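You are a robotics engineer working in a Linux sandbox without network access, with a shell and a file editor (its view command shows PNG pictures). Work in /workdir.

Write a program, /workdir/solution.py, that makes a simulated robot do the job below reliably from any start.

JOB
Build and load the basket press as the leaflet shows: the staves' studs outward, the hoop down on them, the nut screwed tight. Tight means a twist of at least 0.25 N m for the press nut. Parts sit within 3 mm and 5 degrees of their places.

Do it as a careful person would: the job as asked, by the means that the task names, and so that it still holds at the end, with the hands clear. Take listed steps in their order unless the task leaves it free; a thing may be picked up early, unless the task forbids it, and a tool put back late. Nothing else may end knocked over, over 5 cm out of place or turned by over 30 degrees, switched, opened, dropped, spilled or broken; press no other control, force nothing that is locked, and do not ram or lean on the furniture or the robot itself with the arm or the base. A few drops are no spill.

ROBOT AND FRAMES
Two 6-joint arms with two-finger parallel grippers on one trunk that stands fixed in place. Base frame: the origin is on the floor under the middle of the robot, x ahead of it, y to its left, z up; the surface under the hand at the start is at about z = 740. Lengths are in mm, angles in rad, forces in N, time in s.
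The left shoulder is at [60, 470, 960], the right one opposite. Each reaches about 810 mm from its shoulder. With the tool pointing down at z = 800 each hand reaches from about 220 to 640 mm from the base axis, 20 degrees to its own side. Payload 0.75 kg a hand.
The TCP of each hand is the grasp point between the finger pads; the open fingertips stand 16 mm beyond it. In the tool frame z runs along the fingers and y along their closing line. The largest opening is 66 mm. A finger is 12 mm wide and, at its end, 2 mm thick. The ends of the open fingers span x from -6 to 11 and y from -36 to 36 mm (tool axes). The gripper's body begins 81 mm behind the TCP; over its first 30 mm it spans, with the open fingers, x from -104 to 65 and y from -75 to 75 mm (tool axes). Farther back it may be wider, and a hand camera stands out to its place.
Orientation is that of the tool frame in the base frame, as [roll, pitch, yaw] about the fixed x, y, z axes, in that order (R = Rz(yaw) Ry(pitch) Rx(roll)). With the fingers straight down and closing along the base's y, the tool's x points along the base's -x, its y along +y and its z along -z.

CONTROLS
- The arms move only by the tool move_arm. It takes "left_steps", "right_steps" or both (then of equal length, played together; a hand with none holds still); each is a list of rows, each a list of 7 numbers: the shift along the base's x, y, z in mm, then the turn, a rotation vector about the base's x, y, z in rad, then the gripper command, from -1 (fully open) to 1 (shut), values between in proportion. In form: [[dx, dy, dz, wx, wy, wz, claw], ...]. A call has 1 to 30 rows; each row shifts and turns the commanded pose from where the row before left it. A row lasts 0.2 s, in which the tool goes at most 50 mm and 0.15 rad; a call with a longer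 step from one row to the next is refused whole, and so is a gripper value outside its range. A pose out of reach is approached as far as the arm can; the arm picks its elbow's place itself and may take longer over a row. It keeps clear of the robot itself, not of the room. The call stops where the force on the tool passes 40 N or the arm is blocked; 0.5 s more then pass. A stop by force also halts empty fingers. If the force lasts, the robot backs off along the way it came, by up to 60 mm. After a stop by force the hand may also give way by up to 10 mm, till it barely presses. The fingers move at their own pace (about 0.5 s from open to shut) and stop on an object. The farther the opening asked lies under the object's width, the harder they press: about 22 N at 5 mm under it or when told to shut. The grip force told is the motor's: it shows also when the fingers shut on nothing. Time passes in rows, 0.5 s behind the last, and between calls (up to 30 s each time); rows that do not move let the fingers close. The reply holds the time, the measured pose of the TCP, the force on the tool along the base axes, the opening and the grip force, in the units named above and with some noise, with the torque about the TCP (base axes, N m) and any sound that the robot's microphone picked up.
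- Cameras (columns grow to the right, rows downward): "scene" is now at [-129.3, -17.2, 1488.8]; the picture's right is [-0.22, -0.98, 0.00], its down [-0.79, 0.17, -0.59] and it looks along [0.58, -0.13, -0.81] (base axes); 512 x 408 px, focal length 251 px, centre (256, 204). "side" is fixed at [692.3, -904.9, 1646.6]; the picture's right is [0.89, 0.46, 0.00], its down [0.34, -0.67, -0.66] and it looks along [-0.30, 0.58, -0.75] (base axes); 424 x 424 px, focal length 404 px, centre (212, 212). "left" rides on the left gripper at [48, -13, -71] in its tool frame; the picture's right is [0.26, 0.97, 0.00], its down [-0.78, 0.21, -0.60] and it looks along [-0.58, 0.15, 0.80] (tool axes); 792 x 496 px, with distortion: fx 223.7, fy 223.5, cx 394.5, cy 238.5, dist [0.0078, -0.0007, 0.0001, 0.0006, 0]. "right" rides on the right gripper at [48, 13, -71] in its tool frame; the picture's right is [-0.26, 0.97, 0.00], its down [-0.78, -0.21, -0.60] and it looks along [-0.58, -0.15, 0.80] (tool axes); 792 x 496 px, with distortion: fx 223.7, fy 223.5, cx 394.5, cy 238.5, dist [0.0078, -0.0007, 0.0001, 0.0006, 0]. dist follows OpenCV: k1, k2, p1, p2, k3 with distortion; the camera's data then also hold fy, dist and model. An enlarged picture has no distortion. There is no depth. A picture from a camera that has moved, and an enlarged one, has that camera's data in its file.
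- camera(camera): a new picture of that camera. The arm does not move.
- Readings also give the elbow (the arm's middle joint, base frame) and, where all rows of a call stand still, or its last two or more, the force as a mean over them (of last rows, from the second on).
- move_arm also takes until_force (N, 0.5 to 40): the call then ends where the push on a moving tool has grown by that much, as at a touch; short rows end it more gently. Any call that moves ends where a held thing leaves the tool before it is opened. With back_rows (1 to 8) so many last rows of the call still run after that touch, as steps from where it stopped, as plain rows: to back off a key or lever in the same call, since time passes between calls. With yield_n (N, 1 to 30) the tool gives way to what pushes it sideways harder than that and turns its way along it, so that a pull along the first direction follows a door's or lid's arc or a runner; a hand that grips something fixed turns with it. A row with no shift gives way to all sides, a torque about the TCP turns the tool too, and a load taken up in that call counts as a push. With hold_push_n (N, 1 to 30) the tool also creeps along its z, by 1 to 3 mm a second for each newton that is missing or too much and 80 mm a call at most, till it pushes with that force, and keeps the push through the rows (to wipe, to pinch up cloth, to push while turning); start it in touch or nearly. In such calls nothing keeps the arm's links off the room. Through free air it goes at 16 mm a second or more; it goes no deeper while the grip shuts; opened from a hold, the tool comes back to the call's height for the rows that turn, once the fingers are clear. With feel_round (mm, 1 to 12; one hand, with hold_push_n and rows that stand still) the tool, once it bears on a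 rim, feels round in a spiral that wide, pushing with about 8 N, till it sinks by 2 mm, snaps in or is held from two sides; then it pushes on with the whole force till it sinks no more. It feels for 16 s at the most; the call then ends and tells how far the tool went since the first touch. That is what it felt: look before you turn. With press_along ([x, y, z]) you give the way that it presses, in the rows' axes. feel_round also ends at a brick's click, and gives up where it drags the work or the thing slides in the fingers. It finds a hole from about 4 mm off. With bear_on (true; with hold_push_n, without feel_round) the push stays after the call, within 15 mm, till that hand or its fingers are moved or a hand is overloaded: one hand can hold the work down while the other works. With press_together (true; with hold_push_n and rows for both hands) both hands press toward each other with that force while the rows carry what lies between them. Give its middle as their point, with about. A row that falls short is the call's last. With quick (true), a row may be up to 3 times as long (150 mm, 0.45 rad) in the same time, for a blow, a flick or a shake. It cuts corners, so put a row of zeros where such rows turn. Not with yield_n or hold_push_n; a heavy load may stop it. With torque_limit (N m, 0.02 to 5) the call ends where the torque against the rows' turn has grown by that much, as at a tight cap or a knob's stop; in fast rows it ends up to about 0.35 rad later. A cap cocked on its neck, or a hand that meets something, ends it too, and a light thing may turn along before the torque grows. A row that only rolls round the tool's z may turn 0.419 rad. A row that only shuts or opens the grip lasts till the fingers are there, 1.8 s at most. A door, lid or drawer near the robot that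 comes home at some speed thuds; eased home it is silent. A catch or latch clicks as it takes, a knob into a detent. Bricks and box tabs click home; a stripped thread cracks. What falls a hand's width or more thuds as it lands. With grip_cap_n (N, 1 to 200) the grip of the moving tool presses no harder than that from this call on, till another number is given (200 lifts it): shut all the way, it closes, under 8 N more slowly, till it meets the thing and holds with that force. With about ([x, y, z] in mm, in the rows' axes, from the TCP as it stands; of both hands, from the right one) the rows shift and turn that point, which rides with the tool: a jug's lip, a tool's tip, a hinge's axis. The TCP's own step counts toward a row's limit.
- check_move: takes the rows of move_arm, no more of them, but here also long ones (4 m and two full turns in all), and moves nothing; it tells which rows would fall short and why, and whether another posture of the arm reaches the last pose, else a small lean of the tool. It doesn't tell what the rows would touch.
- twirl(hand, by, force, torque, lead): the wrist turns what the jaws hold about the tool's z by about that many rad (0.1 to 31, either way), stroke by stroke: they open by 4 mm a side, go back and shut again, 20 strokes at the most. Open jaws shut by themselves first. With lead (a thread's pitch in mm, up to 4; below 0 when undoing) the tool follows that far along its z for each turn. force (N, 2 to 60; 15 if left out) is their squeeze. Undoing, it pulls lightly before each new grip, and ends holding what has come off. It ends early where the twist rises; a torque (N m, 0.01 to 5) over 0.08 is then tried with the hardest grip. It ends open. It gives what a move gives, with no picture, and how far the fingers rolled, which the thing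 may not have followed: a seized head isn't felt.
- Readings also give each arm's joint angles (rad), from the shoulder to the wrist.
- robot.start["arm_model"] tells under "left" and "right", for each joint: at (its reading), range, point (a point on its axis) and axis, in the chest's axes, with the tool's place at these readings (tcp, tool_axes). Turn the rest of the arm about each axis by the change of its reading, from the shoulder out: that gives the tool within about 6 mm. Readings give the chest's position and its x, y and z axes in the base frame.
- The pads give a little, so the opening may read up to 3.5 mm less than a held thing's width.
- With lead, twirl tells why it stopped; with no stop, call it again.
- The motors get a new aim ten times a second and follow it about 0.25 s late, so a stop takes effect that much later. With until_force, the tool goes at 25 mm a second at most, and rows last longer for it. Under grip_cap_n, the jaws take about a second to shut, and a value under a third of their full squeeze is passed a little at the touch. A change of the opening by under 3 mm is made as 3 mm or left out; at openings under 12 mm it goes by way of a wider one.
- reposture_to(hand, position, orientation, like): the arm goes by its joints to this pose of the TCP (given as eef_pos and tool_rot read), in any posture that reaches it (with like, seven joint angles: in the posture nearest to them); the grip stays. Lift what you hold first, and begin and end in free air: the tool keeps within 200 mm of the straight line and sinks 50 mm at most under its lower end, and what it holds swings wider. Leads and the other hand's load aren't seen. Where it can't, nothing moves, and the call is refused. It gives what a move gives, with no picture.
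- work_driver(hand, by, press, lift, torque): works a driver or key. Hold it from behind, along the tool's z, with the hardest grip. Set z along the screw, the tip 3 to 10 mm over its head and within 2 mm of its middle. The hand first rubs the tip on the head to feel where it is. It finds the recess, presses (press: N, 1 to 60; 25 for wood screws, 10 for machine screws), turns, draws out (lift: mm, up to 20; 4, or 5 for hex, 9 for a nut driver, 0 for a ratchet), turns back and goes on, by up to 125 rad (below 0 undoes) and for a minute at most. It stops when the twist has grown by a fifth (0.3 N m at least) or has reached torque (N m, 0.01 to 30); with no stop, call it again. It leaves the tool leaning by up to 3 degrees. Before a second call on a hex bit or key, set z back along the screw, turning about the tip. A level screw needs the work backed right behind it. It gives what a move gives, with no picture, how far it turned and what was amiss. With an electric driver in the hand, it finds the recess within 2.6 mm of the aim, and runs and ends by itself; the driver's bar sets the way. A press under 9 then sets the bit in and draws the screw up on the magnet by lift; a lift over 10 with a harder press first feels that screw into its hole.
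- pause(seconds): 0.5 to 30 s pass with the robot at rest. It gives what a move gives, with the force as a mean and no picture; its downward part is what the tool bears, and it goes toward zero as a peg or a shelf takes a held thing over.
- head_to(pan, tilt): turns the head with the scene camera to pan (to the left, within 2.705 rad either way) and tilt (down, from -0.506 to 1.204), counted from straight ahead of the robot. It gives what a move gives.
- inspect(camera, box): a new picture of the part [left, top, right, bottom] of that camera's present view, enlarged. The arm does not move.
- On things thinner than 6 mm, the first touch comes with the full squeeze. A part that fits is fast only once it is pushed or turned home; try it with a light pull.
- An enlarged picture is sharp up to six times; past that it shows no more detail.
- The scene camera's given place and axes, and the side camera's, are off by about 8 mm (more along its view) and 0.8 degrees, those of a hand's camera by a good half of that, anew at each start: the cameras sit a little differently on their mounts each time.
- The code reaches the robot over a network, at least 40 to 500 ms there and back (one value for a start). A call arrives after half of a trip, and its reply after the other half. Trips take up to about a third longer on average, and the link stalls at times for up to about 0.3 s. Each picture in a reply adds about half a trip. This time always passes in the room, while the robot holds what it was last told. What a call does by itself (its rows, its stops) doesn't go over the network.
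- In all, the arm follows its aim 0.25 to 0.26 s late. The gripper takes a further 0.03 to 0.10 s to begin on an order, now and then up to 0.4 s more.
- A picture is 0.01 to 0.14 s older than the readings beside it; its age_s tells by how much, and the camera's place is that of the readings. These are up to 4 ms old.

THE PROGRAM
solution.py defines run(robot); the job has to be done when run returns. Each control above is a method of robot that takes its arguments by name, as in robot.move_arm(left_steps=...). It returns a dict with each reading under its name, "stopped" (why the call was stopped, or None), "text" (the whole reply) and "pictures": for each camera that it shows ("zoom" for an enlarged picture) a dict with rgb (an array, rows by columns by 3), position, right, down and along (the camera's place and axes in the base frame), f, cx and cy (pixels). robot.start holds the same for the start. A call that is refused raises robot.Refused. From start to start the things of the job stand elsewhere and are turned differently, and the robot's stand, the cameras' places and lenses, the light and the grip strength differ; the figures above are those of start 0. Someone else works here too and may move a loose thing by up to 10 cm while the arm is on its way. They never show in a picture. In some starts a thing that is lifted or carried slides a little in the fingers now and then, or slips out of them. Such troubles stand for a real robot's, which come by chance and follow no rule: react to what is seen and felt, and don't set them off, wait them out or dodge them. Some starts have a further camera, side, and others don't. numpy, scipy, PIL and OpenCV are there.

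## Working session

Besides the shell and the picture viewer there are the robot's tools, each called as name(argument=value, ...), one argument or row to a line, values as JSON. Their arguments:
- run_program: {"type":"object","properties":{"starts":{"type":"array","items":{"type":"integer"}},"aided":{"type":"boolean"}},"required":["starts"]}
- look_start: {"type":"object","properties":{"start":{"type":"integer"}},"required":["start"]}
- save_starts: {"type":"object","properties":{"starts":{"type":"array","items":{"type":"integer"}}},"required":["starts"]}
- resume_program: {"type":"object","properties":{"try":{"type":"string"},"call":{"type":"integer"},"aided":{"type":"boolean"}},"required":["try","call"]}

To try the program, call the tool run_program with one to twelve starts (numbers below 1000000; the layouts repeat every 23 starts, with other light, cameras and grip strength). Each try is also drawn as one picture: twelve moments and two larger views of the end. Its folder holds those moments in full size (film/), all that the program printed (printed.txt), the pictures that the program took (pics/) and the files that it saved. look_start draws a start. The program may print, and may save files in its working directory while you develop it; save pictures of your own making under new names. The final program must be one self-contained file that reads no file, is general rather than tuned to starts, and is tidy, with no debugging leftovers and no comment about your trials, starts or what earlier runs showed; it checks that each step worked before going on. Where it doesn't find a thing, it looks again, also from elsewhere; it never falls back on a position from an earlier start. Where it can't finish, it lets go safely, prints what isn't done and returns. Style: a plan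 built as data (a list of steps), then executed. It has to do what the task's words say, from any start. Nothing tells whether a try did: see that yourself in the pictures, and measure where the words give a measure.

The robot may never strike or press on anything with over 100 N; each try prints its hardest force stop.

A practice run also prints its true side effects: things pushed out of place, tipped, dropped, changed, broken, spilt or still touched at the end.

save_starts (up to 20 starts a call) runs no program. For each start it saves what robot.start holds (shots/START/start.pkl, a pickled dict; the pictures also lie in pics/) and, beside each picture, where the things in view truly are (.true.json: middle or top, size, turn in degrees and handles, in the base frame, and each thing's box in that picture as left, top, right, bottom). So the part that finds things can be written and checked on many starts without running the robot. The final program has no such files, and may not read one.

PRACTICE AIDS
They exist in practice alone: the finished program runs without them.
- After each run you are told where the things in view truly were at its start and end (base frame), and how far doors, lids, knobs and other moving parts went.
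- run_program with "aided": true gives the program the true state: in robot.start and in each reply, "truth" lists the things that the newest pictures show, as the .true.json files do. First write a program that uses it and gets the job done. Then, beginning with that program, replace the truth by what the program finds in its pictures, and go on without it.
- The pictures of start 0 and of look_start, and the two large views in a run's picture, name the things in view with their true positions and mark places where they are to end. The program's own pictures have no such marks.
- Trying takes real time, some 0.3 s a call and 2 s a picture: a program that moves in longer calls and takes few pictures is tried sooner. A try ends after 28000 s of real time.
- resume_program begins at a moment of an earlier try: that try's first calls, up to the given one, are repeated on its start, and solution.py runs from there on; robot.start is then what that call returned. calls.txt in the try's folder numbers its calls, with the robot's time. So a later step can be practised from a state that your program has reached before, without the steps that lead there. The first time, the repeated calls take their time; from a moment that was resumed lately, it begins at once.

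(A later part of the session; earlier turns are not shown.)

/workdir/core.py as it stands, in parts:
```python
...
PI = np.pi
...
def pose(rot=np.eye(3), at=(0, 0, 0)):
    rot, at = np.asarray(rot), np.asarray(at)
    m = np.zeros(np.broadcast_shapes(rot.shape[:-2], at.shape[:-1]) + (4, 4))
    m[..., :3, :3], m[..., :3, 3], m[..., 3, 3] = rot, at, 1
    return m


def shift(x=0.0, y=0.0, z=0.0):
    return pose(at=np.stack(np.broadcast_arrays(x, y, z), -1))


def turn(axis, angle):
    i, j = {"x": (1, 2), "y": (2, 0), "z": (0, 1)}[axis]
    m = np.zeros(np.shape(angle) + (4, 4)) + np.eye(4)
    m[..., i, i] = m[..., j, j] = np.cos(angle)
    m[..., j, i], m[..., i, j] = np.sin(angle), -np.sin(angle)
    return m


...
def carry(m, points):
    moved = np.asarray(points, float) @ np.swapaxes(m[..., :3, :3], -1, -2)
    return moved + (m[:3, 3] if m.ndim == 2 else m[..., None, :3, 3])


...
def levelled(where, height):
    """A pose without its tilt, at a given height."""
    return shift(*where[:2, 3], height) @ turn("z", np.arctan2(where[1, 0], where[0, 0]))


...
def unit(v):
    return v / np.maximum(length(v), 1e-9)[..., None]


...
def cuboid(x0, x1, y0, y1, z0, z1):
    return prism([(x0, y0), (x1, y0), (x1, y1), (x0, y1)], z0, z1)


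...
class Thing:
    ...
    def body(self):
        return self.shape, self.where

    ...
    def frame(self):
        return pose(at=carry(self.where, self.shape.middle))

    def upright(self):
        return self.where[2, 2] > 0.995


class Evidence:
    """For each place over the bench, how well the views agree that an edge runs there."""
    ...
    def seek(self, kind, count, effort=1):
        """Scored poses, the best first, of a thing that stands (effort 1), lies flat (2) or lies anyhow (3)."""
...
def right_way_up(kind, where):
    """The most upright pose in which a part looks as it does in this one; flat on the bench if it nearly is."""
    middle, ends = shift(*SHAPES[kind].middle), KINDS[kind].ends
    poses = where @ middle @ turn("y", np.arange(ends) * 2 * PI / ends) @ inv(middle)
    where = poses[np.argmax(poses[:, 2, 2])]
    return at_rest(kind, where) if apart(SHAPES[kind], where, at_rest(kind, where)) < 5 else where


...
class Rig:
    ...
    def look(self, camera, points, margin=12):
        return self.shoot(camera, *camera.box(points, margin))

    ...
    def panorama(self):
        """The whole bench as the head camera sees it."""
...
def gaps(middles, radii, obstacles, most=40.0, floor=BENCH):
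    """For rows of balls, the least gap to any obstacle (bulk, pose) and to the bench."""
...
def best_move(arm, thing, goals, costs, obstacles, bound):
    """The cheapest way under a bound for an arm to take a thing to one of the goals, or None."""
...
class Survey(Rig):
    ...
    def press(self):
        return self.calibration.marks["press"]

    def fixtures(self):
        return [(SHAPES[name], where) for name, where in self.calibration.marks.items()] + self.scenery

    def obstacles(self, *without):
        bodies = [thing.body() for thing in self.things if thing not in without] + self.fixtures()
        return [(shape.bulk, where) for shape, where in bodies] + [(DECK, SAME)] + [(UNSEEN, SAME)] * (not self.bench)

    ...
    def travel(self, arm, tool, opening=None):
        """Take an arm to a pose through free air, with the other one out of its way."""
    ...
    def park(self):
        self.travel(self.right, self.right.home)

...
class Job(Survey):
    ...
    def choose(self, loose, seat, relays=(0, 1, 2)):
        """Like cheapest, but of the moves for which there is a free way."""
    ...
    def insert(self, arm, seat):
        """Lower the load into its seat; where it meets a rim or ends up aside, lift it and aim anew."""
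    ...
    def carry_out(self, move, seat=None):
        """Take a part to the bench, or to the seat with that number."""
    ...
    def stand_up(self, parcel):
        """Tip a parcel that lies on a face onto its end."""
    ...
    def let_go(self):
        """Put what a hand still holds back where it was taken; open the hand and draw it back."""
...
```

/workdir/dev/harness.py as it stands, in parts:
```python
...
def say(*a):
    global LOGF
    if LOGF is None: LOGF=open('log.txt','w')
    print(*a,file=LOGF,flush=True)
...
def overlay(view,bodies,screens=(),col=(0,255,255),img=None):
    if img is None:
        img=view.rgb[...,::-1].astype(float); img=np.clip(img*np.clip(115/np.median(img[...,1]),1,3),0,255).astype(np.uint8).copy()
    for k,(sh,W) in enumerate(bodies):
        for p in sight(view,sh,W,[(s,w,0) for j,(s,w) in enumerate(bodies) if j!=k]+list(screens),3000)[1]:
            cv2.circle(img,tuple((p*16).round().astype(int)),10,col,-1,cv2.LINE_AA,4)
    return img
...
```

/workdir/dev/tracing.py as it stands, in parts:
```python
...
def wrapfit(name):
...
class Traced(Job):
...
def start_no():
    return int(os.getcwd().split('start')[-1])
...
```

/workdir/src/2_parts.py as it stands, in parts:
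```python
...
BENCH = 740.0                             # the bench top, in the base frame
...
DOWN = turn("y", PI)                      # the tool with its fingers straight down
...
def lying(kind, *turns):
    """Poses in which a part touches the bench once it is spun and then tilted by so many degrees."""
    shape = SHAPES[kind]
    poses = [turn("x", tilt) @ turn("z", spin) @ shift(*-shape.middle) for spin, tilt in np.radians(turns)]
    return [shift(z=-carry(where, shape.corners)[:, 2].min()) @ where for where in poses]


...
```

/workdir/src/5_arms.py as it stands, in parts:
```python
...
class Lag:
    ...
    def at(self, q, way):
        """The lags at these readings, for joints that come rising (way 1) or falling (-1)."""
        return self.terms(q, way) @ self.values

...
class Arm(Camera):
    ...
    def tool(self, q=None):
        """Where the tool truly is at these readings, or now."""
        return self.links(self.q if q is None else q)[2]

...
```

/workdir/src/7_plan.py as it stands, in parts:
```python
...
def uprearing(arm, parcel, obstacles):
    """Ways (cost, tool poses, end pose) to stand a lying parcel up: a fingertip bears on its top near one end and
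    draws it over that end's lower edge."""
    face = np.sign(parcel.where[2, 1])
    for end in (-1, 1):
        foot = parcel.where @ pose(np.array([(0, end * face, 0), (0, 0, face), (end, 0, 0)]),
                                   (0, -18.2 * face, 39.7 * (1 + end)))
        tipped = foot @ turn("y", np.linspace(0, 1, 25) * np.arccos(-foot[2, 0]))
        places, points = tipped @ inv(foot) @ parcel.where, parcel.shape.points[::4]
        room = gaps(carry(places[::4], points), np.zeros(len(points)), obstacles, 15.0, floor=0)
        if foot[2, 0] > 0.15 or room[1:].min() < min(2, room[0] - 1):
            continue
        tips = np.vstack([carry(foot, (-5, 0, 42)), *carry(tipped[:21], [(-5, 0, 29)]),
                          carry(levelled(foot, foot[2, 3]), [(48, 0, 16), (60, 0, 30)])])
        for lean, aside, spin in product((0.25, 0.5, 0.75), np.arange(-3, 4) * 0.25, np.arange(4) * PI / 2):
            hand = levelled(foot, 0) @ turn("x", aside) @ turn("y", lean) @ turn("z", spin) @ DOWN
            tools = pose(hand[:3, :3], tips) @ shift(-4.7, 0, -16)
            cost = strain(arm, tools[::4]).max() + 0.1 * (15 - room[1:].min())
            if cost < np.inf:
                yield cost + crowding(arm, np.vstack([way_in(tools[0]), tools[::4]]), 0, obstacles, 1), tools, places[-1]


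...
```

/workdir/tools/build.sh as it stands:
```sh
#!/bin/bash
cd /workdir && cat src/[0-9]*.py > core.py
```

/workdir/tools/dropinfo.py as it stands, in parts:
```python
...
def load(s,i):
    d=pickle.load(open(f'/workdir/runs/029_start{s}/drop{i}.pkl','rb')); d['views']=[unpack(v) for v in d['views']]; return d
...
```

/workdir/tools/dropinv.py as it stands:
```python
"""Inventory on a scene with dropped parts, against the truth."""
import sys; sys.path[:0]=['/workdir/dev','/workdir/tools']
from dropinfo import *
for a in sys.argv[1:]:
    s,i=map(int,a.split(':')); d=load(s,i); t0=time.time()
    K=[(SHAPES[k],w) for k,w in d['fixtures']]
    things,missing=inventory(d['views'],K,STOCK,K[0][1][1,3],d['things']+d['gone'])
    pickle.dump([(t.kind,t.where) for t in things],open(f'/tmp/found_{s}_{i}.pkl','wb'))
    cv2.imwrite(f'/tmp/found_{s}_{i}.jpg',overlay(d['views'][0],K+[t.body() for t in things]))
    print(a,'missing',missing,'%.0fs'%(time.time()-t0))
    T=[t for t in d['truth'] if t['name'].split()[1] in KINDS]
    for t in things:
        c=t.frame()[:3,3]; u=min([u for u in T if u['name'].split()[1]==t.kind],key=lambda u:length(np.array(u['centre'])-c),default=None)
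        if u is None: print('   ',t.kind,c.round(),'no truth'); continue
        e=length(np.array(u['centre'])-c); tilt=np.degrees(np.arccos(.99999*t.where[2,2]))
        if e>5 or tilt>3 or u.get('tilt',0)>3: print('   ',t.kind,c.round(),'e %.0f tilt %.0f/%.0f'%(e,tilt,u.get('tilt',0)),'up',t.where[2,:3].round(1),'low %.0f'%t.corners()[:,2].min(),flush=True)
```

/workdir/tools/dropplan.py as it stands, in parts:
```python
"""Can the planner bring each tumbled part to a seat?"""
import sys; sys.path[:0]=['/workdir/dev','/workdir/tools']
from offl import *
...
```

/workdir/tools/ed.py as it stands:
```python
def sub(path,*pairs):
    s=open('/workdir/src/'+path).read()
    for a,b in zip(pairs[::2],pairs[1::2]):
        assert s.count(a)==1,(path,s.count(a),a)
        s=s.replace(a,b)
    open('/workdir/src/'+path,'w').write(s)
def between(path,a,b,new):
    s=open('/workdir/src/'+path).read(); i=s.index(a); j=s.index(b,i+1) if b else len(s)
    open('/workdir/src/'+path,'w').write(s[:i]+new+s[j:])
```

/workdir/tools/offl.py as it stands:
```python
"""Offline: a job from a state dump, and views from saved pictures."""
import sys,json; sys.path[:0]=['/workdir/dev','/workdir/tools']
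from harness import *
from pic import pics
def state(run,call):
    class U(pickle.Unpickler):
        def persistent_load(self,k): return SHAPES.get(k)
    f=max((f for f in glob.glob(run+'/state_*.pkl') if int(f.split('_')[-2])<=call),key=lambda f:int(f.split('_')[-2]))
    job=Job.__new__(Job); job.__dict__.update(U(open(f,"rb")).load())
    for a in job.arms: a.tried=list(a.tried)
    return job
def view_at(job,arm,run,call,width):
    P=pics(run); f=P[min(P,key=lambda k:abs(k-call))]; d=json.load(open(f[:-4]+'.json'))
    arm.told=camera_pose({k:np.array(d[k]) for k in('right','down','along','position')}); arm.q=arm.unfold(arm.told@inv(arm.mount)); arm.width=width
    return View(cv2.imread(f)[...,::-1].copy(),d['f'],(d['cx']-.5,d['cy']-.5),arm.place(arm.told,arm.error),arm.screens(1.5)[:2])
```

```bash
cd /workdir && cat > dev/recover.py <<'E'
"""Dev only: from a scene with dropped parts, bring each tumbled one upright."""
from tracing import *
def main(robot,kinds='parcel nut board block stave hoop'):
    job=Traced(robot); job.headings=cycle((PI/2,-PI/2,.5,-.5)); s=start_no()
    job.things=[Thing(k,w) for k,w in pickle.load(open(f'/tmp/found_{s}_4.pkl','rb'))]
    for kind in kinds.split():
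        for t in [t for t in job.things if t.kind==kind and not t.upright()]:
            say('#### ',kind,t.frame()[:3,3].round(),t.where[2,:3].round(1))
            try:
                for k in range(4):
                    m,more=job.choose([t],0)
                    if not m and kind=='parcel': job.stand_up(t)
                    elif not m: say('no move'); break
                    elif more and not t.upright(): job.carry_out(m)
                    else: break
                say('RESULT',kind,t.frame()[:3,3].round(),t.where[2,:3].round(1))
            except Trouble as e:
                say('TROUBLE',job.robot.n,e)
                try: job.let_go()
                except Trouble as e: say(e)
    job.park(); cv2.imwrite('end.jpg',overlay(job.panorama(),[t.body() for t in job.things]))
E
cat > solution.py <<'E'
import sys
sys.path.insert(0,'/workdir/dev')
from recover import main
def run(robot): main(robot,'parcel nut')
E
python3 -c "import sys; sys.path.insert(0,'dev'); import recover"
```

```text
(no output)
```

resume_program(
  try="029_start54",
  call=446,
)

```text
start 54: the program ran to its end; ended at 998 s after 32 calls; force stops 0; side effects: bp stave on the floor; bp nut was dropped, not set down; bp pulp was dropped, not set down; bp hoop was dropped, not set down; picture: runs/034_start54/film.png
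truly, at the start (base frame, mm): oak stave middle [597.0, 382.0, 792.0], turned -80.0 degrees; oak stave middle [576.0, 171.0, 792.0], turned -54.0 degrees; oak stave middle [618.0, -59.0, 747.0], turned -81.0 degrees; oak stave middle [250.0, -28.0, 792.0], turned 175.0 degrees; oak stave middle [607.0, 111.0, 792.0], turned 131.0 degrees; oak stave middle [573.0, 12.0, 792.0], turned 145.0 degrees; oak stave middle [630.0, 281.0, 792.0], turned 20.0 degrees; oak stave middle [437.0, 72.0, 792.0], turned -179.0 degrees; iron hoop middle [545.0, -263.0, 748.0], turned 81.0 degrees; pomace parcel middle [328.0, 188.0, 780.0], turned -178.0 degrees; half board middle [333.0, -197.0, 753.0], turned -117.0 degrees; press block middle [318.0, -573.0, 753.0], turned -124.0 degrees; pomace parcel middle [281.0, 308.0, 780.0], turned 128.0 degrees; half board middle [372.0, -336.0, 753.0], turned 122.0 degrees; press block middle [473.0, -415.0, 753.0], turned -51.0 degrees; press nut middle [373.0, 313.0, 756.0], turned -2.0 degrees
truly, at the end (base frame, mm): oak stave middle [597.0, 382.0, 792.0], turned -80.0 degrees; oak stave middle [240.0, -15.0, 746.0], turned -61.0 degrees; oak stave middle [615.0, -64.0, 747.0], turned -55.0 degrees; oak stave middle [349.0, 79.0, 7.0], turned 134.0 degrees; oak stave middle [606.0, 109.0, 792.0], turned 131.0 degrees; oak stave middle [273.0, -206.0, 792.0], turned 90.0 degrees; oak stave middle [418.0, 90.0, 773.0], turned -90.0 degrees; oak stave middle [438.0, 72.0, 792.0], turned -179.0 degrees; iron hoop middle [543.0, -265.0, 748.0], turned 82.0 degrees; pomace parcel middle [253.0, 464.0, 758.0], turned 2.0 degrees; half board middle [216.0, -523.0, 753.0], turned -91.0 degrees; press block middle [469.0, -567.0, 753.0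], turned -106.0 degrees; pomace parcel middle [240.0, 241.0, 758.0], turned 142.0 degrees; half board middle [397.0, -321.0, 753.0], turned 125.0 degrees; press block middle [475.0, -181.0, 753.0], turned -73.0 degrees; press nut middle [320.0, -30.0, 756.0], turned -169.0 degrees
```

```bash
cd /workdir && cat runs/034_start54/log.txt | cut -c1-220; cat runs/034_start54/calls.txt | tail -34 | cut -c1-150
```

```text
restored /workdir/runs/029_start54/state_0446_920.9.pkl 0
####  parcel [250. 253. 757.] [ 0. -1.  0.]
   449 locate 0.76/155 [-0.8 -0.4  1.2 -1.6  1.3  0.9]
   455 locate 0.07/161 [-12.1 -13.1   0.8   0.   -0.1   0.5]
TROUBLE 455 the parcel has not come to stand
####  parcel [254. 466. 757.] [ 0. -1. -0.]
   461 locate 0.80/213 [-0.3 -0.8  1.6 -0.8  0.4 -0.4]
      settle False 5 [ -3.4   2.3 -20.4  -0.2  -0.4  -0.1]
   470 locate 0.52/150 [ 3.1 -0.   0.1  4.2  0.1  0.3]
== 470 parcel 0 left from [255. 526. 740.] to [320. 140. 740.] more 1 cost 2.8 w 36.4 pad [ 0.  0. 71.] lean 1 swivel 0.00 0 1.0s
RESULT parcel [255. 523. 780.] [-0.  -0.1  1. ]
####  nut [318. -30. 757.] [ 0.1  0.8 -0.6]
no move
RESULT nut [318. -30. 757.] [ 0.1  0.8 -0.6]
445 921.1 s inspect
446 921.4 s inspect
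447 929.2 s move_arm
448 934.3 s move_arm
449 934.5 s inspect
450 936.5 s move_arm
451 938.7 s move_arm
452 939.8 s move_arm
453 945.8 s move_arm
454 948.1 s move_arm
455 948.4 s inspect
456 949.5 s move_arm
457 950.7 s move_arm
458 953.2 s move_arm
459 961.1 s move_arm
460 962.0 s move_arm
461 962.2 s inspect
462 964.4 s move_arm
463 965.7 s move_arm
464 967.5 s move_arm
465 969.2 s move_arm
466 971.1 s move_arm
467 973.0 s move_arm
468 974.1 s move_arm
469 976.8 s move_arm
470 977.0 s inspect
471 993.8 s move_arm
472 996.3 s move_arm
473 996.5 s inspect
474 996.8 s inspect
475 997.2 s inspect
476 997.5 s inspect
477 997.7 s inspect
478 998.1 s inspect
```

View /workdir/runs/034_start54/film.png

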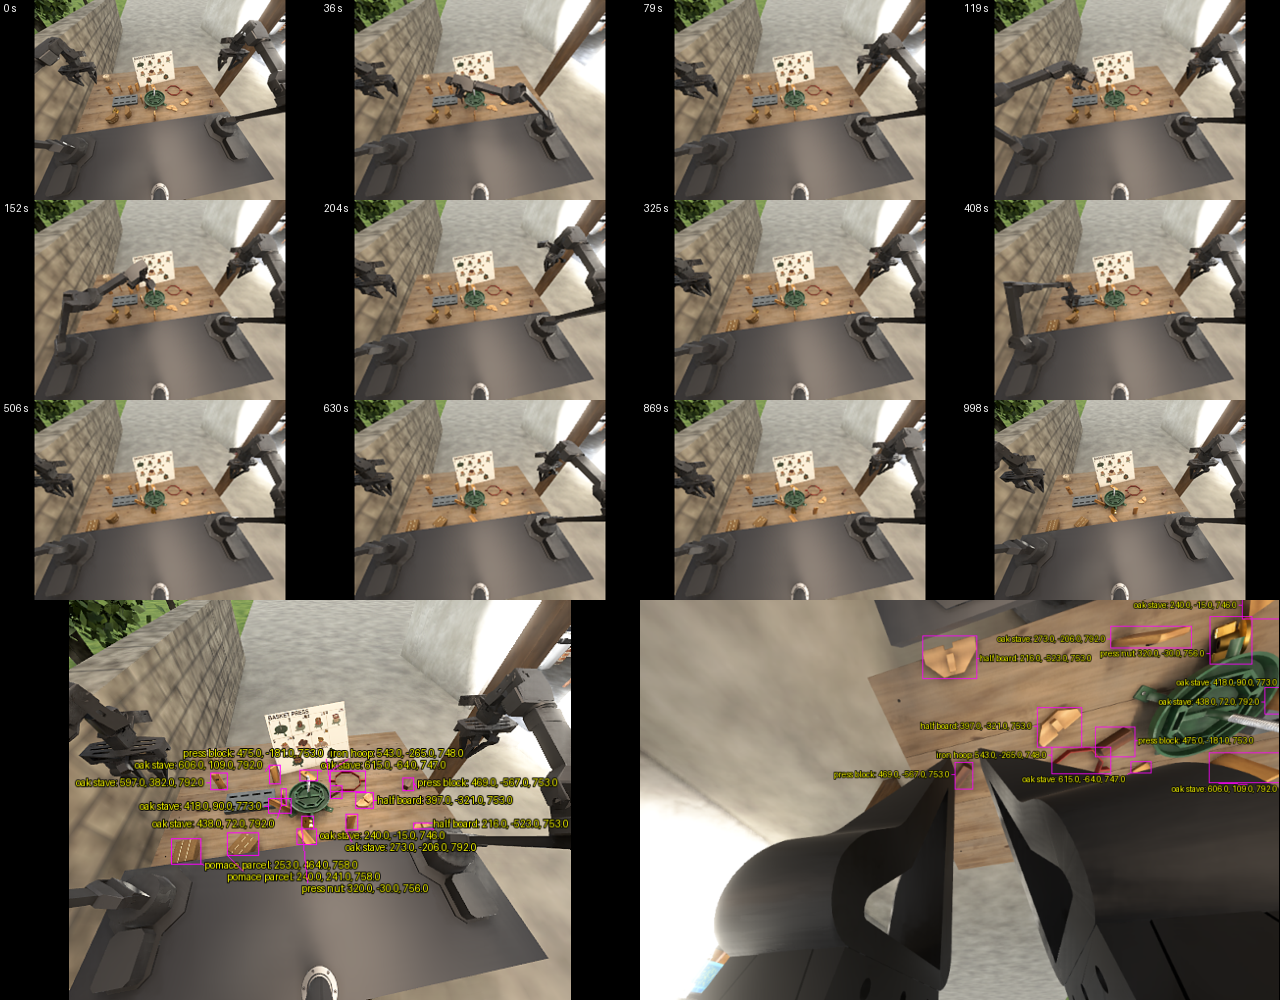

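```bash
cd /workdir && cat > dev/tipx.py <<'E'
from tracing import *
def main(robot):
    job=Traced(robot); s=start_no()
    job.things=[Thing(k,w) for k,w in pickle.load(open(f'/tmp/found_{s}_4.pkl','rb'))]
    t=[t for t in job.things if t.kind=='parcel' and t.where[1,3]<400][0]
    play=Traced.play
    def p(s,arm,aims,*a,**k):
        if sys._getframe(1).f_code.co_name!='stand_up': return play(s,arm,aims,*a,**k)
        ims=[]; c=t.frame()[:3,3]
        for i in range(0,len(aims),3):
            r=play(s,arm,aims[i:i+3]); tip=carry(arm.tool(),(4.7,0,16)); cmd=carry(arm.tool(aims[i:i+3][-1]+arm.lag.at(arm.q,0)),(4.7,0,16))
            say(i,r,'tip',(tip-c).round(1),'cmd',(cmd-c).round(1),'F',arm.force,'w',arm.width)
            ims.append(cv2.resize(s.look(s.scene,cuboid(-50,50,-50,50,-20,60)+c,10).rgb,(400,320)))
            ims.append(cv2.resize(s.look(arm,cuboid(-50,50,-50,50,-20,60)+c,10).rgb,(400,320)))
        ims+=[0*ims[0]]*(-len(ims)%4)
        cv2.imwrite('tip.jpg',np.vstack([np.hstack(ims[i:i+4]) for i in range(0,len(ims),4)])[...,::-1])
    Traced.play=p
    try: job.stand_up(t)
    except Trouble as e: say(e)
E
cat > solution.py <<'E'
import sys
sys.path.insert(0,'/workdir/dev')
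from tipx import main
def run(robot): main(robot)
E
```

```text
(no output)
```

resume_program(
  try="029_start54",
  call=446,
)

```text
start 54: the program ran to its end; ended at 958 s after 34 calls; force stops 1, the hardest at 40 N; side effects: bp stave on the floor; bp nut was dropped, not set down; bp pulp was dropped, not set down; bp hoop was dropped, not set down; picture: runs/035_start54/film.png
truly, at the start (base frame, mm): oak stave middle [597.0, 382.0, 792.0], turned -80.0 degrees; oak stave middle [576.0, 171.0, 792.0], turned -54.0 degrees; oak stave middle [618.0, -59.0, 747.0], turned -81.0 degrees; oak stave middle [250.0, -28.0, 792.0], turned 175.0 degrees; oak stave middle [607.0, 111.0, 792.0], turned 131.0 degrees; oak stave middle [573.0, 12.0, 792.0], turned 145.0 degrees; oak stave middle [630.0, 281.0, 792.0], turned 20.0 degrees; oak stave middle [437.0, 72.0, 792.0], turned -179.0 degrees; iron hoop middle [545.0, -263.0, 748.0], turned 81.0 degrees; pomace parcel middle [328.0, 188.0, 780.0], turned -178.0 degrees; half board middle [333.0, -197.0, 753.0], turned -117.0 degrees; press block middle [318.0, -573.0, 753.0], turned -124.0 degrees; pomace parcel middle [281.0, 308.0, 780.0], turned 128.0 degrees; half board middle [372.0, -336.0, 753.0], turned 122.0 degrees; press block middle [473.0, -415.0, 753.0], turned -51.0 degrees; press nut middle [373.0, 313.0, 756.0], turned -2.0 degrees
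truly, at the end (base frame, mm): oak stave middle [597.0, 382.0, 792.0], turned -80.0 degrees; oak stave middle [240.0, -15.0, 746.0], turned -61.0 degrees; oak stave middle [615.0, -64.0, 747.0], turned -55.0 degrees; oak stave middle [606.0, 109.0, 792.0], turned 131.0 degrees; oak stave middle [273.0, -206.0, 792.0], turned 90.0 degrees; oak stave middle [418.0, 90.0, 773.0], turned -90.0 degrees; oak stave middle [438.0, 72.0, 792.0], turned -179.0 degrees; iron hoop middle [543.0, -265.0, 748.0], turned 82.0 degrees; pomace parcel middle [253.0, 464.0, 758.0], turned 2.0 degrees; half board middle [216.0, -523.0, 753.0], turned -91.0 degrees; press block middle [469.0, -567.0, 753.0], turned -106.0 degrees; pomace parcel middle [244.0, 240.0, 758.0], turned 139.0 degrees; half board middle [397.0, -321.0, 753.0], turned 125.0 degrees; press block middle [475.0, -181.0, 753.0], turned -73.0 degrees; press nut middle [320.0, -30.0, 756.0], turned -169.0 degrees; stave holder middle [480.0, 230.0, 752.0], turned -90.0 degrees
```

```bash
cd /workdir && cat runs/035_start54/log.txt | cut -c1-220
```

```text
restored /workdir/runs/034_start54/state_0446_921.4.pkl 0
   449 locate 0.74/155 [-0.7 -0.4  0.9 -1.6  1.3  0.9]
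   STOPPED 452 stopped in row 3 (left hand): the force on the tool passed its limit at 40 N (the readings are from after the stop); the commanded pose is now the measured one
0 stopped in row 3 (left hand): the force on the tool passed its limit at 40 N (the readings are from after the stop); the commanded pose is now the measured one tip [21.6 27.6 21.9] cmd [21.7 27.4 10.2] F [ 0.1  0.3 -0.
3 None tip [22.3 27.1 21.5] cmd [24.1 30.3 10.5] F [-10.1   8.2  29.6] w 0.6
6 None tip [28.8 33.7 20.4] cmd [27.6 34.8 10.1] F [-6.8  8.2 26.4] w 0.6
9 None tip [33.2 37.7 19.9] cmd [31.  39.1  8.6] F [-6.1  6.5 26.2] w 0.6
12 None tip [38.8 45.  11.6] cmd [34.2 43.   6. ] F [0.1 2.2 4.9] w 0.0
15 None tip [38.  46.   8.2] cmd [37.1 46.5  2.5] F [-2.   1.4  1.2] w 0.0
18 None tip [39.3 48.5  2.5] cmd [39.5 49.4 -1.8] F [-2.   0.8  1.4] w 0.0
21 None tip [41.1 51.2 -2.3] cmd [41.3 51.6 -6.8] F [-1.4  1.3  1.8] w 0.0
24 None tip [58.5 76.6  8.8] cmd [62.1 77.5 10.9] F [-1.1  0.3 -2.4] w 0.0
   480 locate 0.06/168 [-13.8 -12.2   0.4   0.    0.1  -3. ]
the parcel has not come to stand
```

View /workdir/runs/035_start54/tip.jpg

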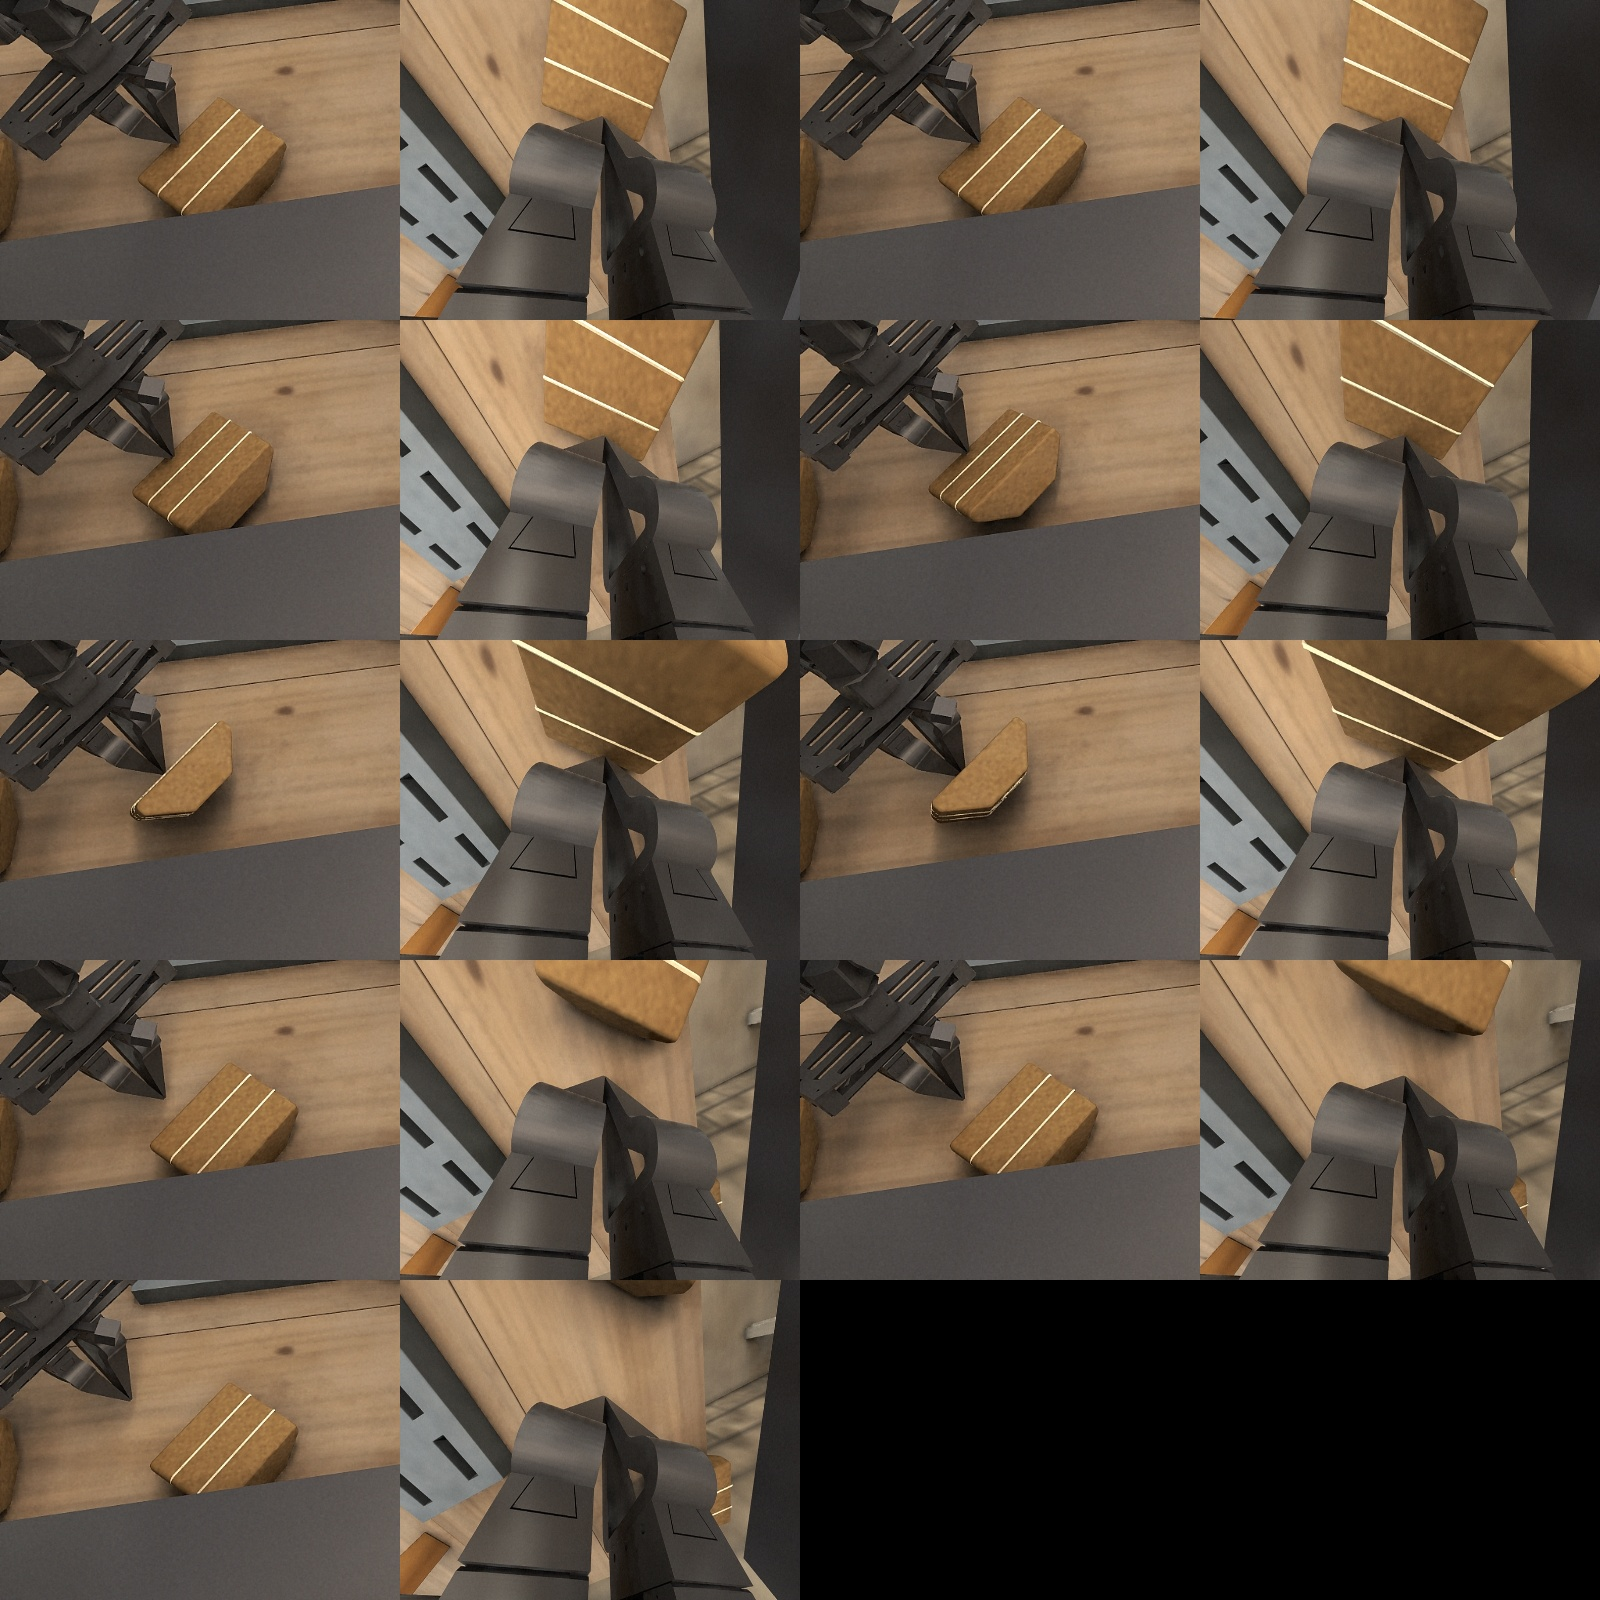

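```bash
cd /workdir && cat > /tmp/e.py <<'E'
import sys; sys.path.insert(0,'/workdir/tools')
from ed import *
sub('7_plan.py',
'''        tips = np.vstack([carry(foot, (-5, 0, 42)), *carry(tipped[:21], [(-5, 0, 29)]),
                          carry(levelled(foot, foot[2, 3]), [(48, 0, 16), (60, 0, 30)])])''',
'''        tips = np.vstack([carry(foot, (-11, 0, 43)), *carry(tipped[:24], [(-11, 0, 32.5)]),
                          carry(levelled(foot, foot[2, 3]), [(40, 0, 14), (55, 0, 22)])])''')
E
python3 /tmp/e.py && bash tools/build.sh
```

```text
(no output)
```

resume_program(
  try="029_start54",
  call=446,
)

```text
start 54: the program ran to its end; ended at 960 s after 37 calls; force stops 0; side effects: bp stave on the floor; bp nut was dropped, not set down; bp pulp was dropped, not set down; bp hoop was dropped, not set down; picture: runs/036_start54/film.png
truly, at the start (base frame, mm): oak stave middle [597.0, 382.0, 792.0], turned -80.0 degrees; oak stave middle [576.0, 171.0, 792.0], turned -54.0 degrees; oak stave middle [618.0, -59.0, 747.0], turned -81.0 degrees; oak stave middle [250.0, -28.0, 792.0], turned 175.0 degrees; oak stave middle [607.0, 111.0, 792.0], turned 131.0 degrees; oak stave middle [573.0, 12.0, 792.0], turned 145.0 degrees; oak stave middle [630.0, 281.0, 792.0], turned 20.0 degrees; oak stave middle [437.0, 72.0, 792.0], turned -179.0 degrees; iron hoop middle [545.0, -263.0, 748.0], turned 81.0 degrees; pomace parcel middle [328.0, 188.0, 780.0], turned -178.0 degrees; half board middle [333.0, -197.0, 753.0], turned -117.0 degrees; press block middle [318.0, -573.0, 753.0], turned -124.0 degrees; pomace parcel middle [281.0, 308.0, 780.0], turned 128.0 degrees; half board middle [372.0, -336.0, 753.0], turned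 122.0 degrees; press block middle [473.0, -415.0, 753.0], turned -51.0 degrees; press nut middle [373.0, 313.0, 756.0], turned -2.0 degrees
truly, at the end (base frame, mm): oak stave middle [597.0, 382.0, 792.0], turned -80.0 degrees; oak stave middle [240.0, -15.0, 746.0], turned -61.0 degrees; oak stave middle [615.0, -64.0, 747.0], turned -55.0 degrees; oak stave middle [606.0, 109.0, 792.0], turned 131.0 degrees; oak stave middle [273.0, -206.0, 792.0], turned 90.0 degrees; oak stave middle [418.0, 90.0, 773.0], turned -90.0 degrees; oak stave middle [438.0, 72.0, 792.0], turned -179.0 degrees; iron hoop middle [543.0, -265.0, 748.0], turned 82.0 degrees; pomace parcel middle [253.0, 464.0, 758.0], turned 2.0 degrees; half board middle [216.0, -523.0, 753.0], turned -91.0 degrees; press block middle [469.0, -567.0, 753.0], turned -106.0 degrees; pomace parcel middle [244.0, 245.0, 758.0], turned 141.0 degrees; half board middle [397.0, -321.0, 753.0], turned 125.0 degrees; press block middle [475.0, -181.0, 753.0], turned -73.0 degrees; press nut middle [320.0, -30.0, 756.0], turned -169.0 degrees; stave holder middle [480.0, 230.0, 752.0], turned -90.0 degrees
```

```bash
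cd /workdir && cat runs/036_start54/log.txt | cut -c1-220
```

```text
restored /workdir/runs/034_start54/state_0446_921.4.pkl 0
   449 locate 0.78/167 [-0.8 -0.4  0.9 -1.3  1.2  0.8]
0 None tip [20.2 21.2 21.9] cmd [18.  22.7 14. ] F [-3.2  4.6 20.4] w 0.0
3 None tip [20.5 21.  21.9] cmd [20.7 26.  15.1] F [-4.2  1.  18.1] w 0.0
6 None tip [24.2 25.4 22.1] cmd [24.8 31.2 15.6] F [-5.3  2.1 19.8] w 0.0
9 None tip [27.  28.8 21.9] cmd [28.9 36.4 14.9] F [-4.6 -1.5 18. ] w 0.0
12 None tip [37.7 41.5 20.7] cmd [32.9 41.3 12.8] F [-1.8  5.7 20.2] w 0.0
15 None tip [40.8 47.4 14.5] cmd [36.6 45.9  9.6] F [-0.2  3.6  7.8] w 0.0
18 None tip [41.3 50.1  8.2] cmd [39.9 49.8  5.3] F [0.5 2.1 3.1] w 0.0
21 None tip [41.9 53.2  3.5] cmd [42.6 53.1  0.1] F [-1.   0.7  1.6] w 0.0
24 None tip [41.9 54.8 -4.1] cmd [44.6 55.5 -5.8] F [-1.6  0.5  2.6] w 0.0
27 None tip [53.2 74.9 -0.6] cmd [59.2 73.6  3.1] F [-0.5 -0.1 -2.9] w 0.0
   483 locate 0.06/171 [-12.4 -10.7   0.8   0.2  -0.1  -1.5]
the parcel has not come to stand
```

View /workdir/runs/036_start54/tip.jpg

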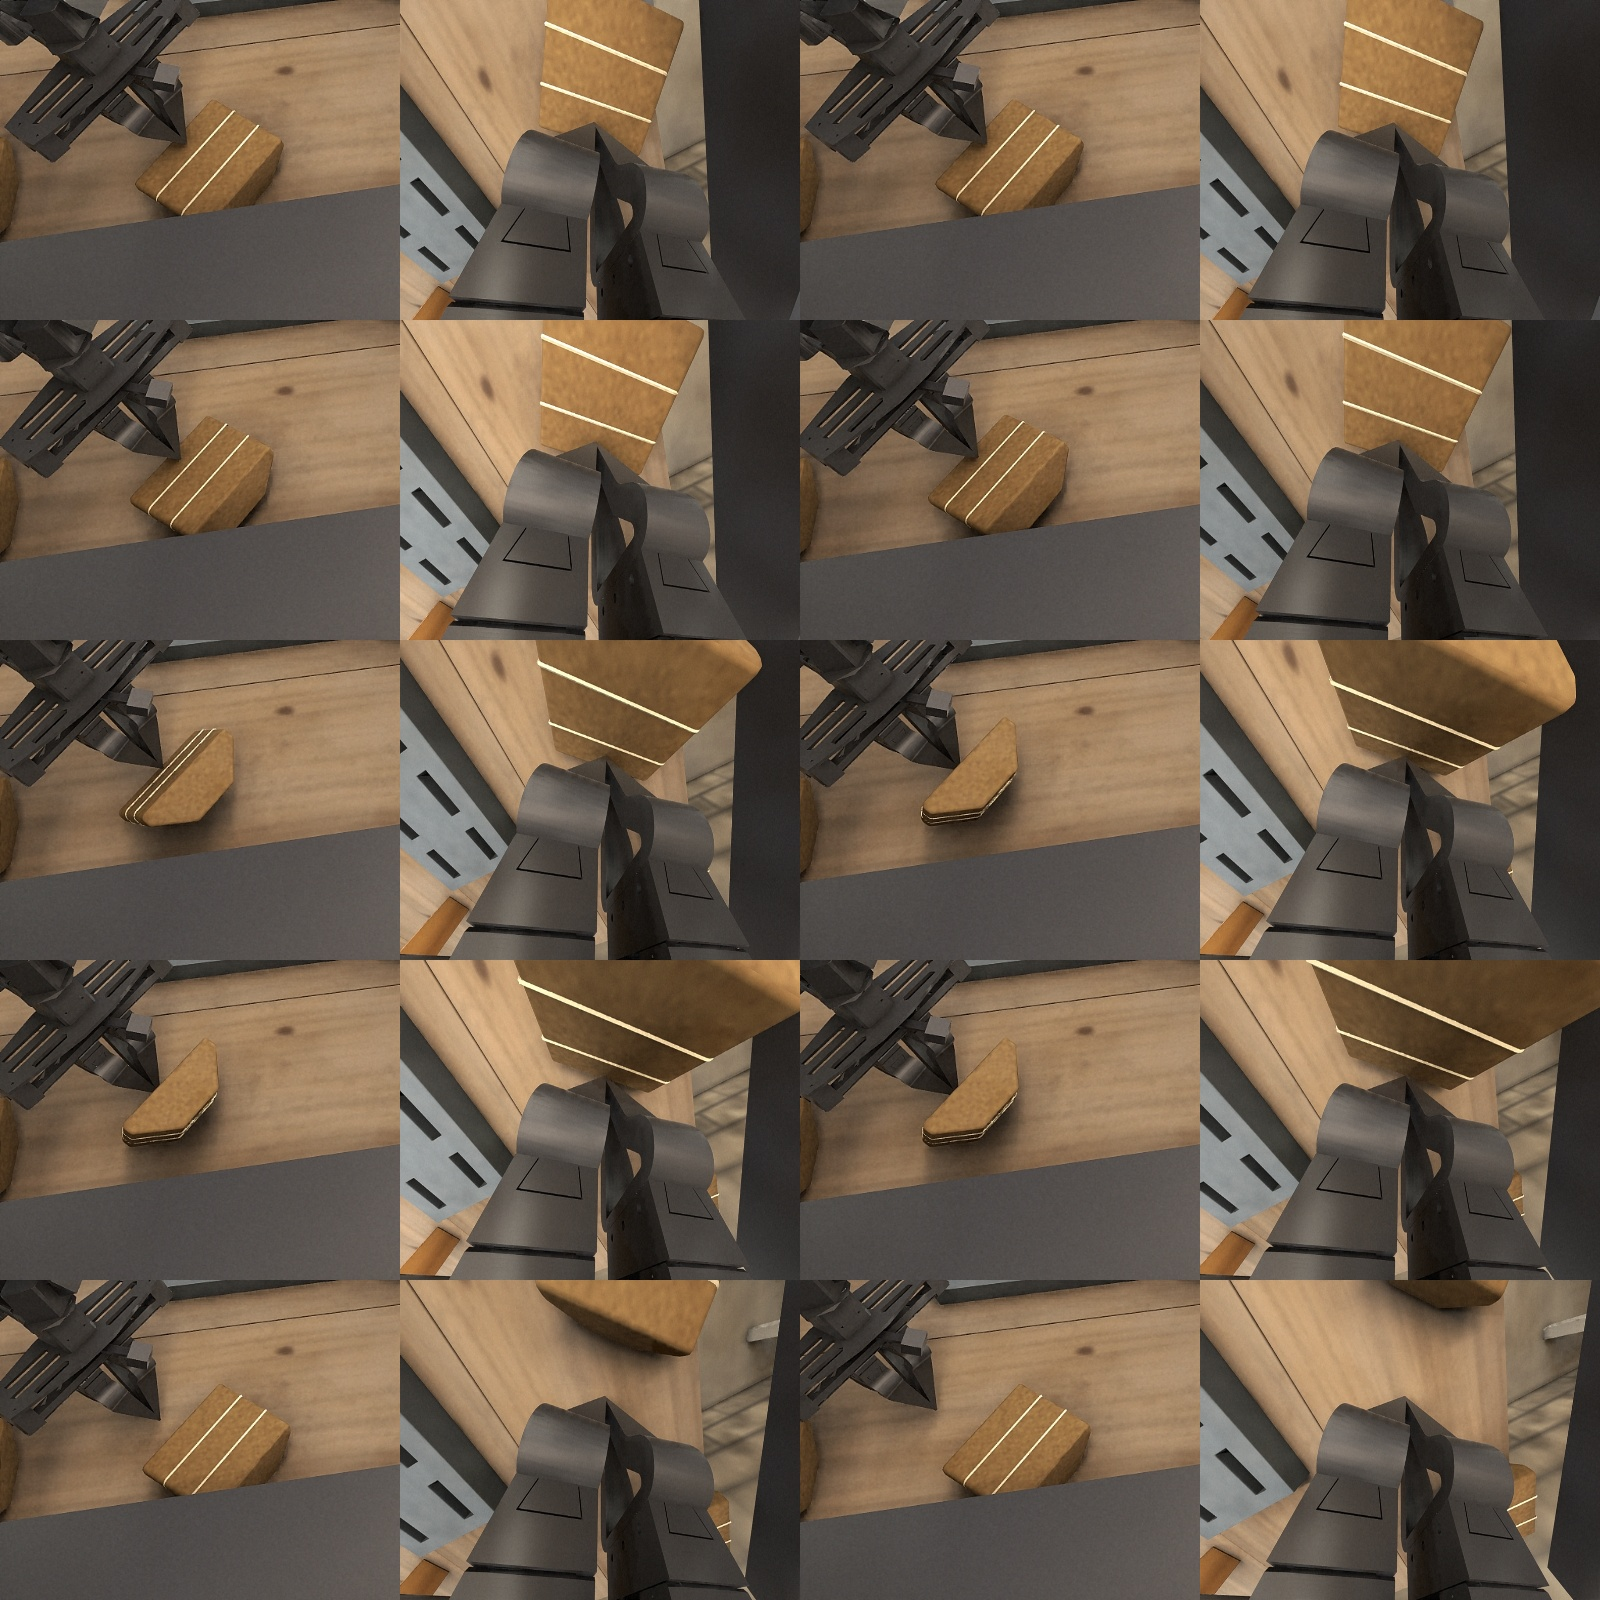

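```bash
cd /workdir && cat > dev/tipx.py <<'E'
"""Dev only: lay a parcel down and stand it up again, with different paths."""
from tracing import *
def refind(job,t):
    c=t.frame()[:3,3]; arm=job.left if c[1]>-50 else job.right; V=[]
    for yaw in (0,1.5):
        job.travel(arm,shift(c[0]-20,c[1],BENCH+260)@turn('y',-.2)@turn('z',yaw*arm.side)@DOWN,14); V.append(job.look(arm,cuboid(-110,110,-110,110,-20,60)+c,10))
    wrapfit.quiet=True; ev=Evidence(V,job.fixtures()+[u.body() for u in job.things if u is not t],job.press[1,3]); f=ev.seek('parcel',3,2)[0]; wrapfit.quiet=False
    t.where=right_way_up('parcel',f.where); return f.score
def lay(job,t,rng,face):
    obs=job.obstacles(t)
    for k in range(200):
        spot=shift(rng.uniform(260,560),rng.uniform(-450,380),BENCH)
        if gaps(spot[None,None,:3,3],np.zeros(1),obs,120.,floor=0)<85: continue
        goals=spot@turn('z',rng.uniform(0,6.3,4))@lying('parcel',(0,40*face))[0]
        for arm in job.arms:
            m=best_move(arm,t,goals,np.zeros(4),obs,9)
            if m:
                try: job.carry_out(m)
                except Trouble as e: say('lay:',e); job.let_go()
                return
def path(P):
    def uprearing(arm, parcel, obstacles):
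        for cost,tools,end in UP(arm,parcel,obstacles):
            face=np.sign(parcel.where[2,1]); tip=carry(tools,[(4.7,0,16)])[:,0]; out=unit((tip[-1]-tip[0])*(1,1,0))
            foot=parcel.frame()[:3,3]+39.7*out; foot[2]=BENCH
            tips=np.array([foot+out*x+(0,0,z) for x,z in P])
            yield cost,pose(tools[0,:3,:3],tips)@shift(-4.7,0,-16),end
    return uprearing
UP=core.uprearing
def arc(d,h,end,n,tail):
    a=np.linspace(0,np.radians(end),n); return [(-d,43)]+list(zip(h*np.sin(a)-d*np.cos(a),h*np.cos(a)+d*np.sin(a)))+tail
def main(robot,variants,rounds=2):
    job=Traced(robot); s=start_no(); rng=np.random.default_rng(1)
    job.things=[Thing(k,w) for k,w in pickle.load(open(f'/tmp/found_{s}_4.pkl','rb'))]
    t=[t for t in job.things if t.kind=='parcel' and t.where[1,3]<400][0]
    for k in range(rounds*len(variants)):
        name,P=variants[k%len(variants)]
        try:
            if t.upright(): lay(job,t,rng,rng.choice([-1,1])); refind(job,t)
            if t.upright(): say('TRIAL not laid'); continue
            before=t.frame()[:3,3].round(),round(t.where[2,1]); core.uprearing=path(P) if P else UP; w=t.where
            try: job.stand_up(t)
            except Trouble as e: say(e); t.where=w
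            sc=refind(job,t); say('TRIAL',job.robot.n,name,*before,'->',t.frame()[:3,3].round(),'UP' if t.upright() else 'lying','%.2f'%sc)
        except Trouble as e: say('TRIAL trouble',e); job.let_go()
E
cat > solution.py <<'E'
import sys
sys.path.insert(0,'/workdir/dev')
from tipx import *
def run(robot): main(robot,[('slow out',arc(11,32.5,72,20,[(36,19),(46,19),(58,22)])),('fast out',arc(11,32.5,72,6,[(45,19),(58,22)])),('faster',arc(11,32.5,72,4,[(50,19),(58,22)]))],3)
E
python3 -c "import solution"
```

```text
(no output)
```

resume_program(
  try="029_start54",
  call=446,
)

```text
start 54: the program ran to its end; ended at 1346 s after 187 calls; force stops 2, the hardest at 48 N; side effects: bp stave on the floor; bp nut was dropped, not set down; bp pulp was dropped, not set down; bp hoop was dropped, not set down; picture: runs/037_start54/film.png
truly, at the start (base frame, mm): oak stave middle [597.0, 382.0, 792.0], turned -80.0 degrees; oak stave middle [576.0, 171.0, 792.0], turned -54.0 degrees; oak stave middle [618.0, -59.0, 747.0], turned -81.0 degrees; oak stave middle [250.0, -28.0, 792.0], turned 175.0 degrees; oak stave middle [607.0, 111.0, 792.0], turned 131.0 degrees; oak stave middle [573.0, 12.0, 792.0], turned 145.0 degrees; oak stave middle [630.0, 281.0, 792.0], turned 20.0 degrees; oak stave middle [437.0, 72.0, 792.0], turned -179.0 degrees; iron hoop middle [545.0, -263.0, 748.0], turned 81.0 degrees; pomace parcel middle [328.0, 188.0, 780.0], turned -178.0 degrees; half board middle [333.0, -197.0, 753.0], turned -117.0 degrees; press block middle [318.0, -573.0, 753.0], turned -124.0 degrees; pomace parcel middle [281.0, 308.0, 780.0], turned 128.0 degrees; half board middle [372.0, -336.0, 753.0], turned 122.0 degrees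; press block middle [473.0, -415.0, 753.0], turned -51.0 degrees; press nut middle [373.0, 313.0, 756.0], turned -2.0 degrees
truly, at the end (base frame, mm): oak stave middle [597.0, 382.0, 792.0], turned -80.0 degrees; oak stave middle [240.0, -15.0, 746.0], turned -61.0 degrees; oak stave middle [615.0, -64.0, 747.0], turned -55.0 degrees; oak stave middle [606.0, 109.0, 792.0], turned 131.0 degrees; oak stave middle [273.0, -206.0, 792.0], turned 90.0 degrees; oak stave middle [421.0, 89.0, 773.0], turned -91.0 degrees; oak stave middle [438.0, 72.0, 792.0], turned -179.0 degrees; iron hoop middle [543.0, -265.0, 748.0], turned 82.0 degrees; pomace parcel middle [253.0, 464.0, 758.0], turned 2.0 degrees; half board middle [216.0, -523.0, 753.0], turned -91.0 degrees; press block middle [469.0, -567.0, 753.0], turned -106.0 degrees; pomace parcel middle [286.0, 246.0, 780.0], turned 55.0 degrees; half board middle [397.0, -321.0, 753.0], turned 125.0 degrees; press block middle [475.0, -181.0, 753.0], turned -73.0 degrees; press nut middle [320.0, -30.0, 756.0], turned -169.0 degrees; stave holder middle [483.0, 230.0, 752.0], turned -89.0 degrees
```

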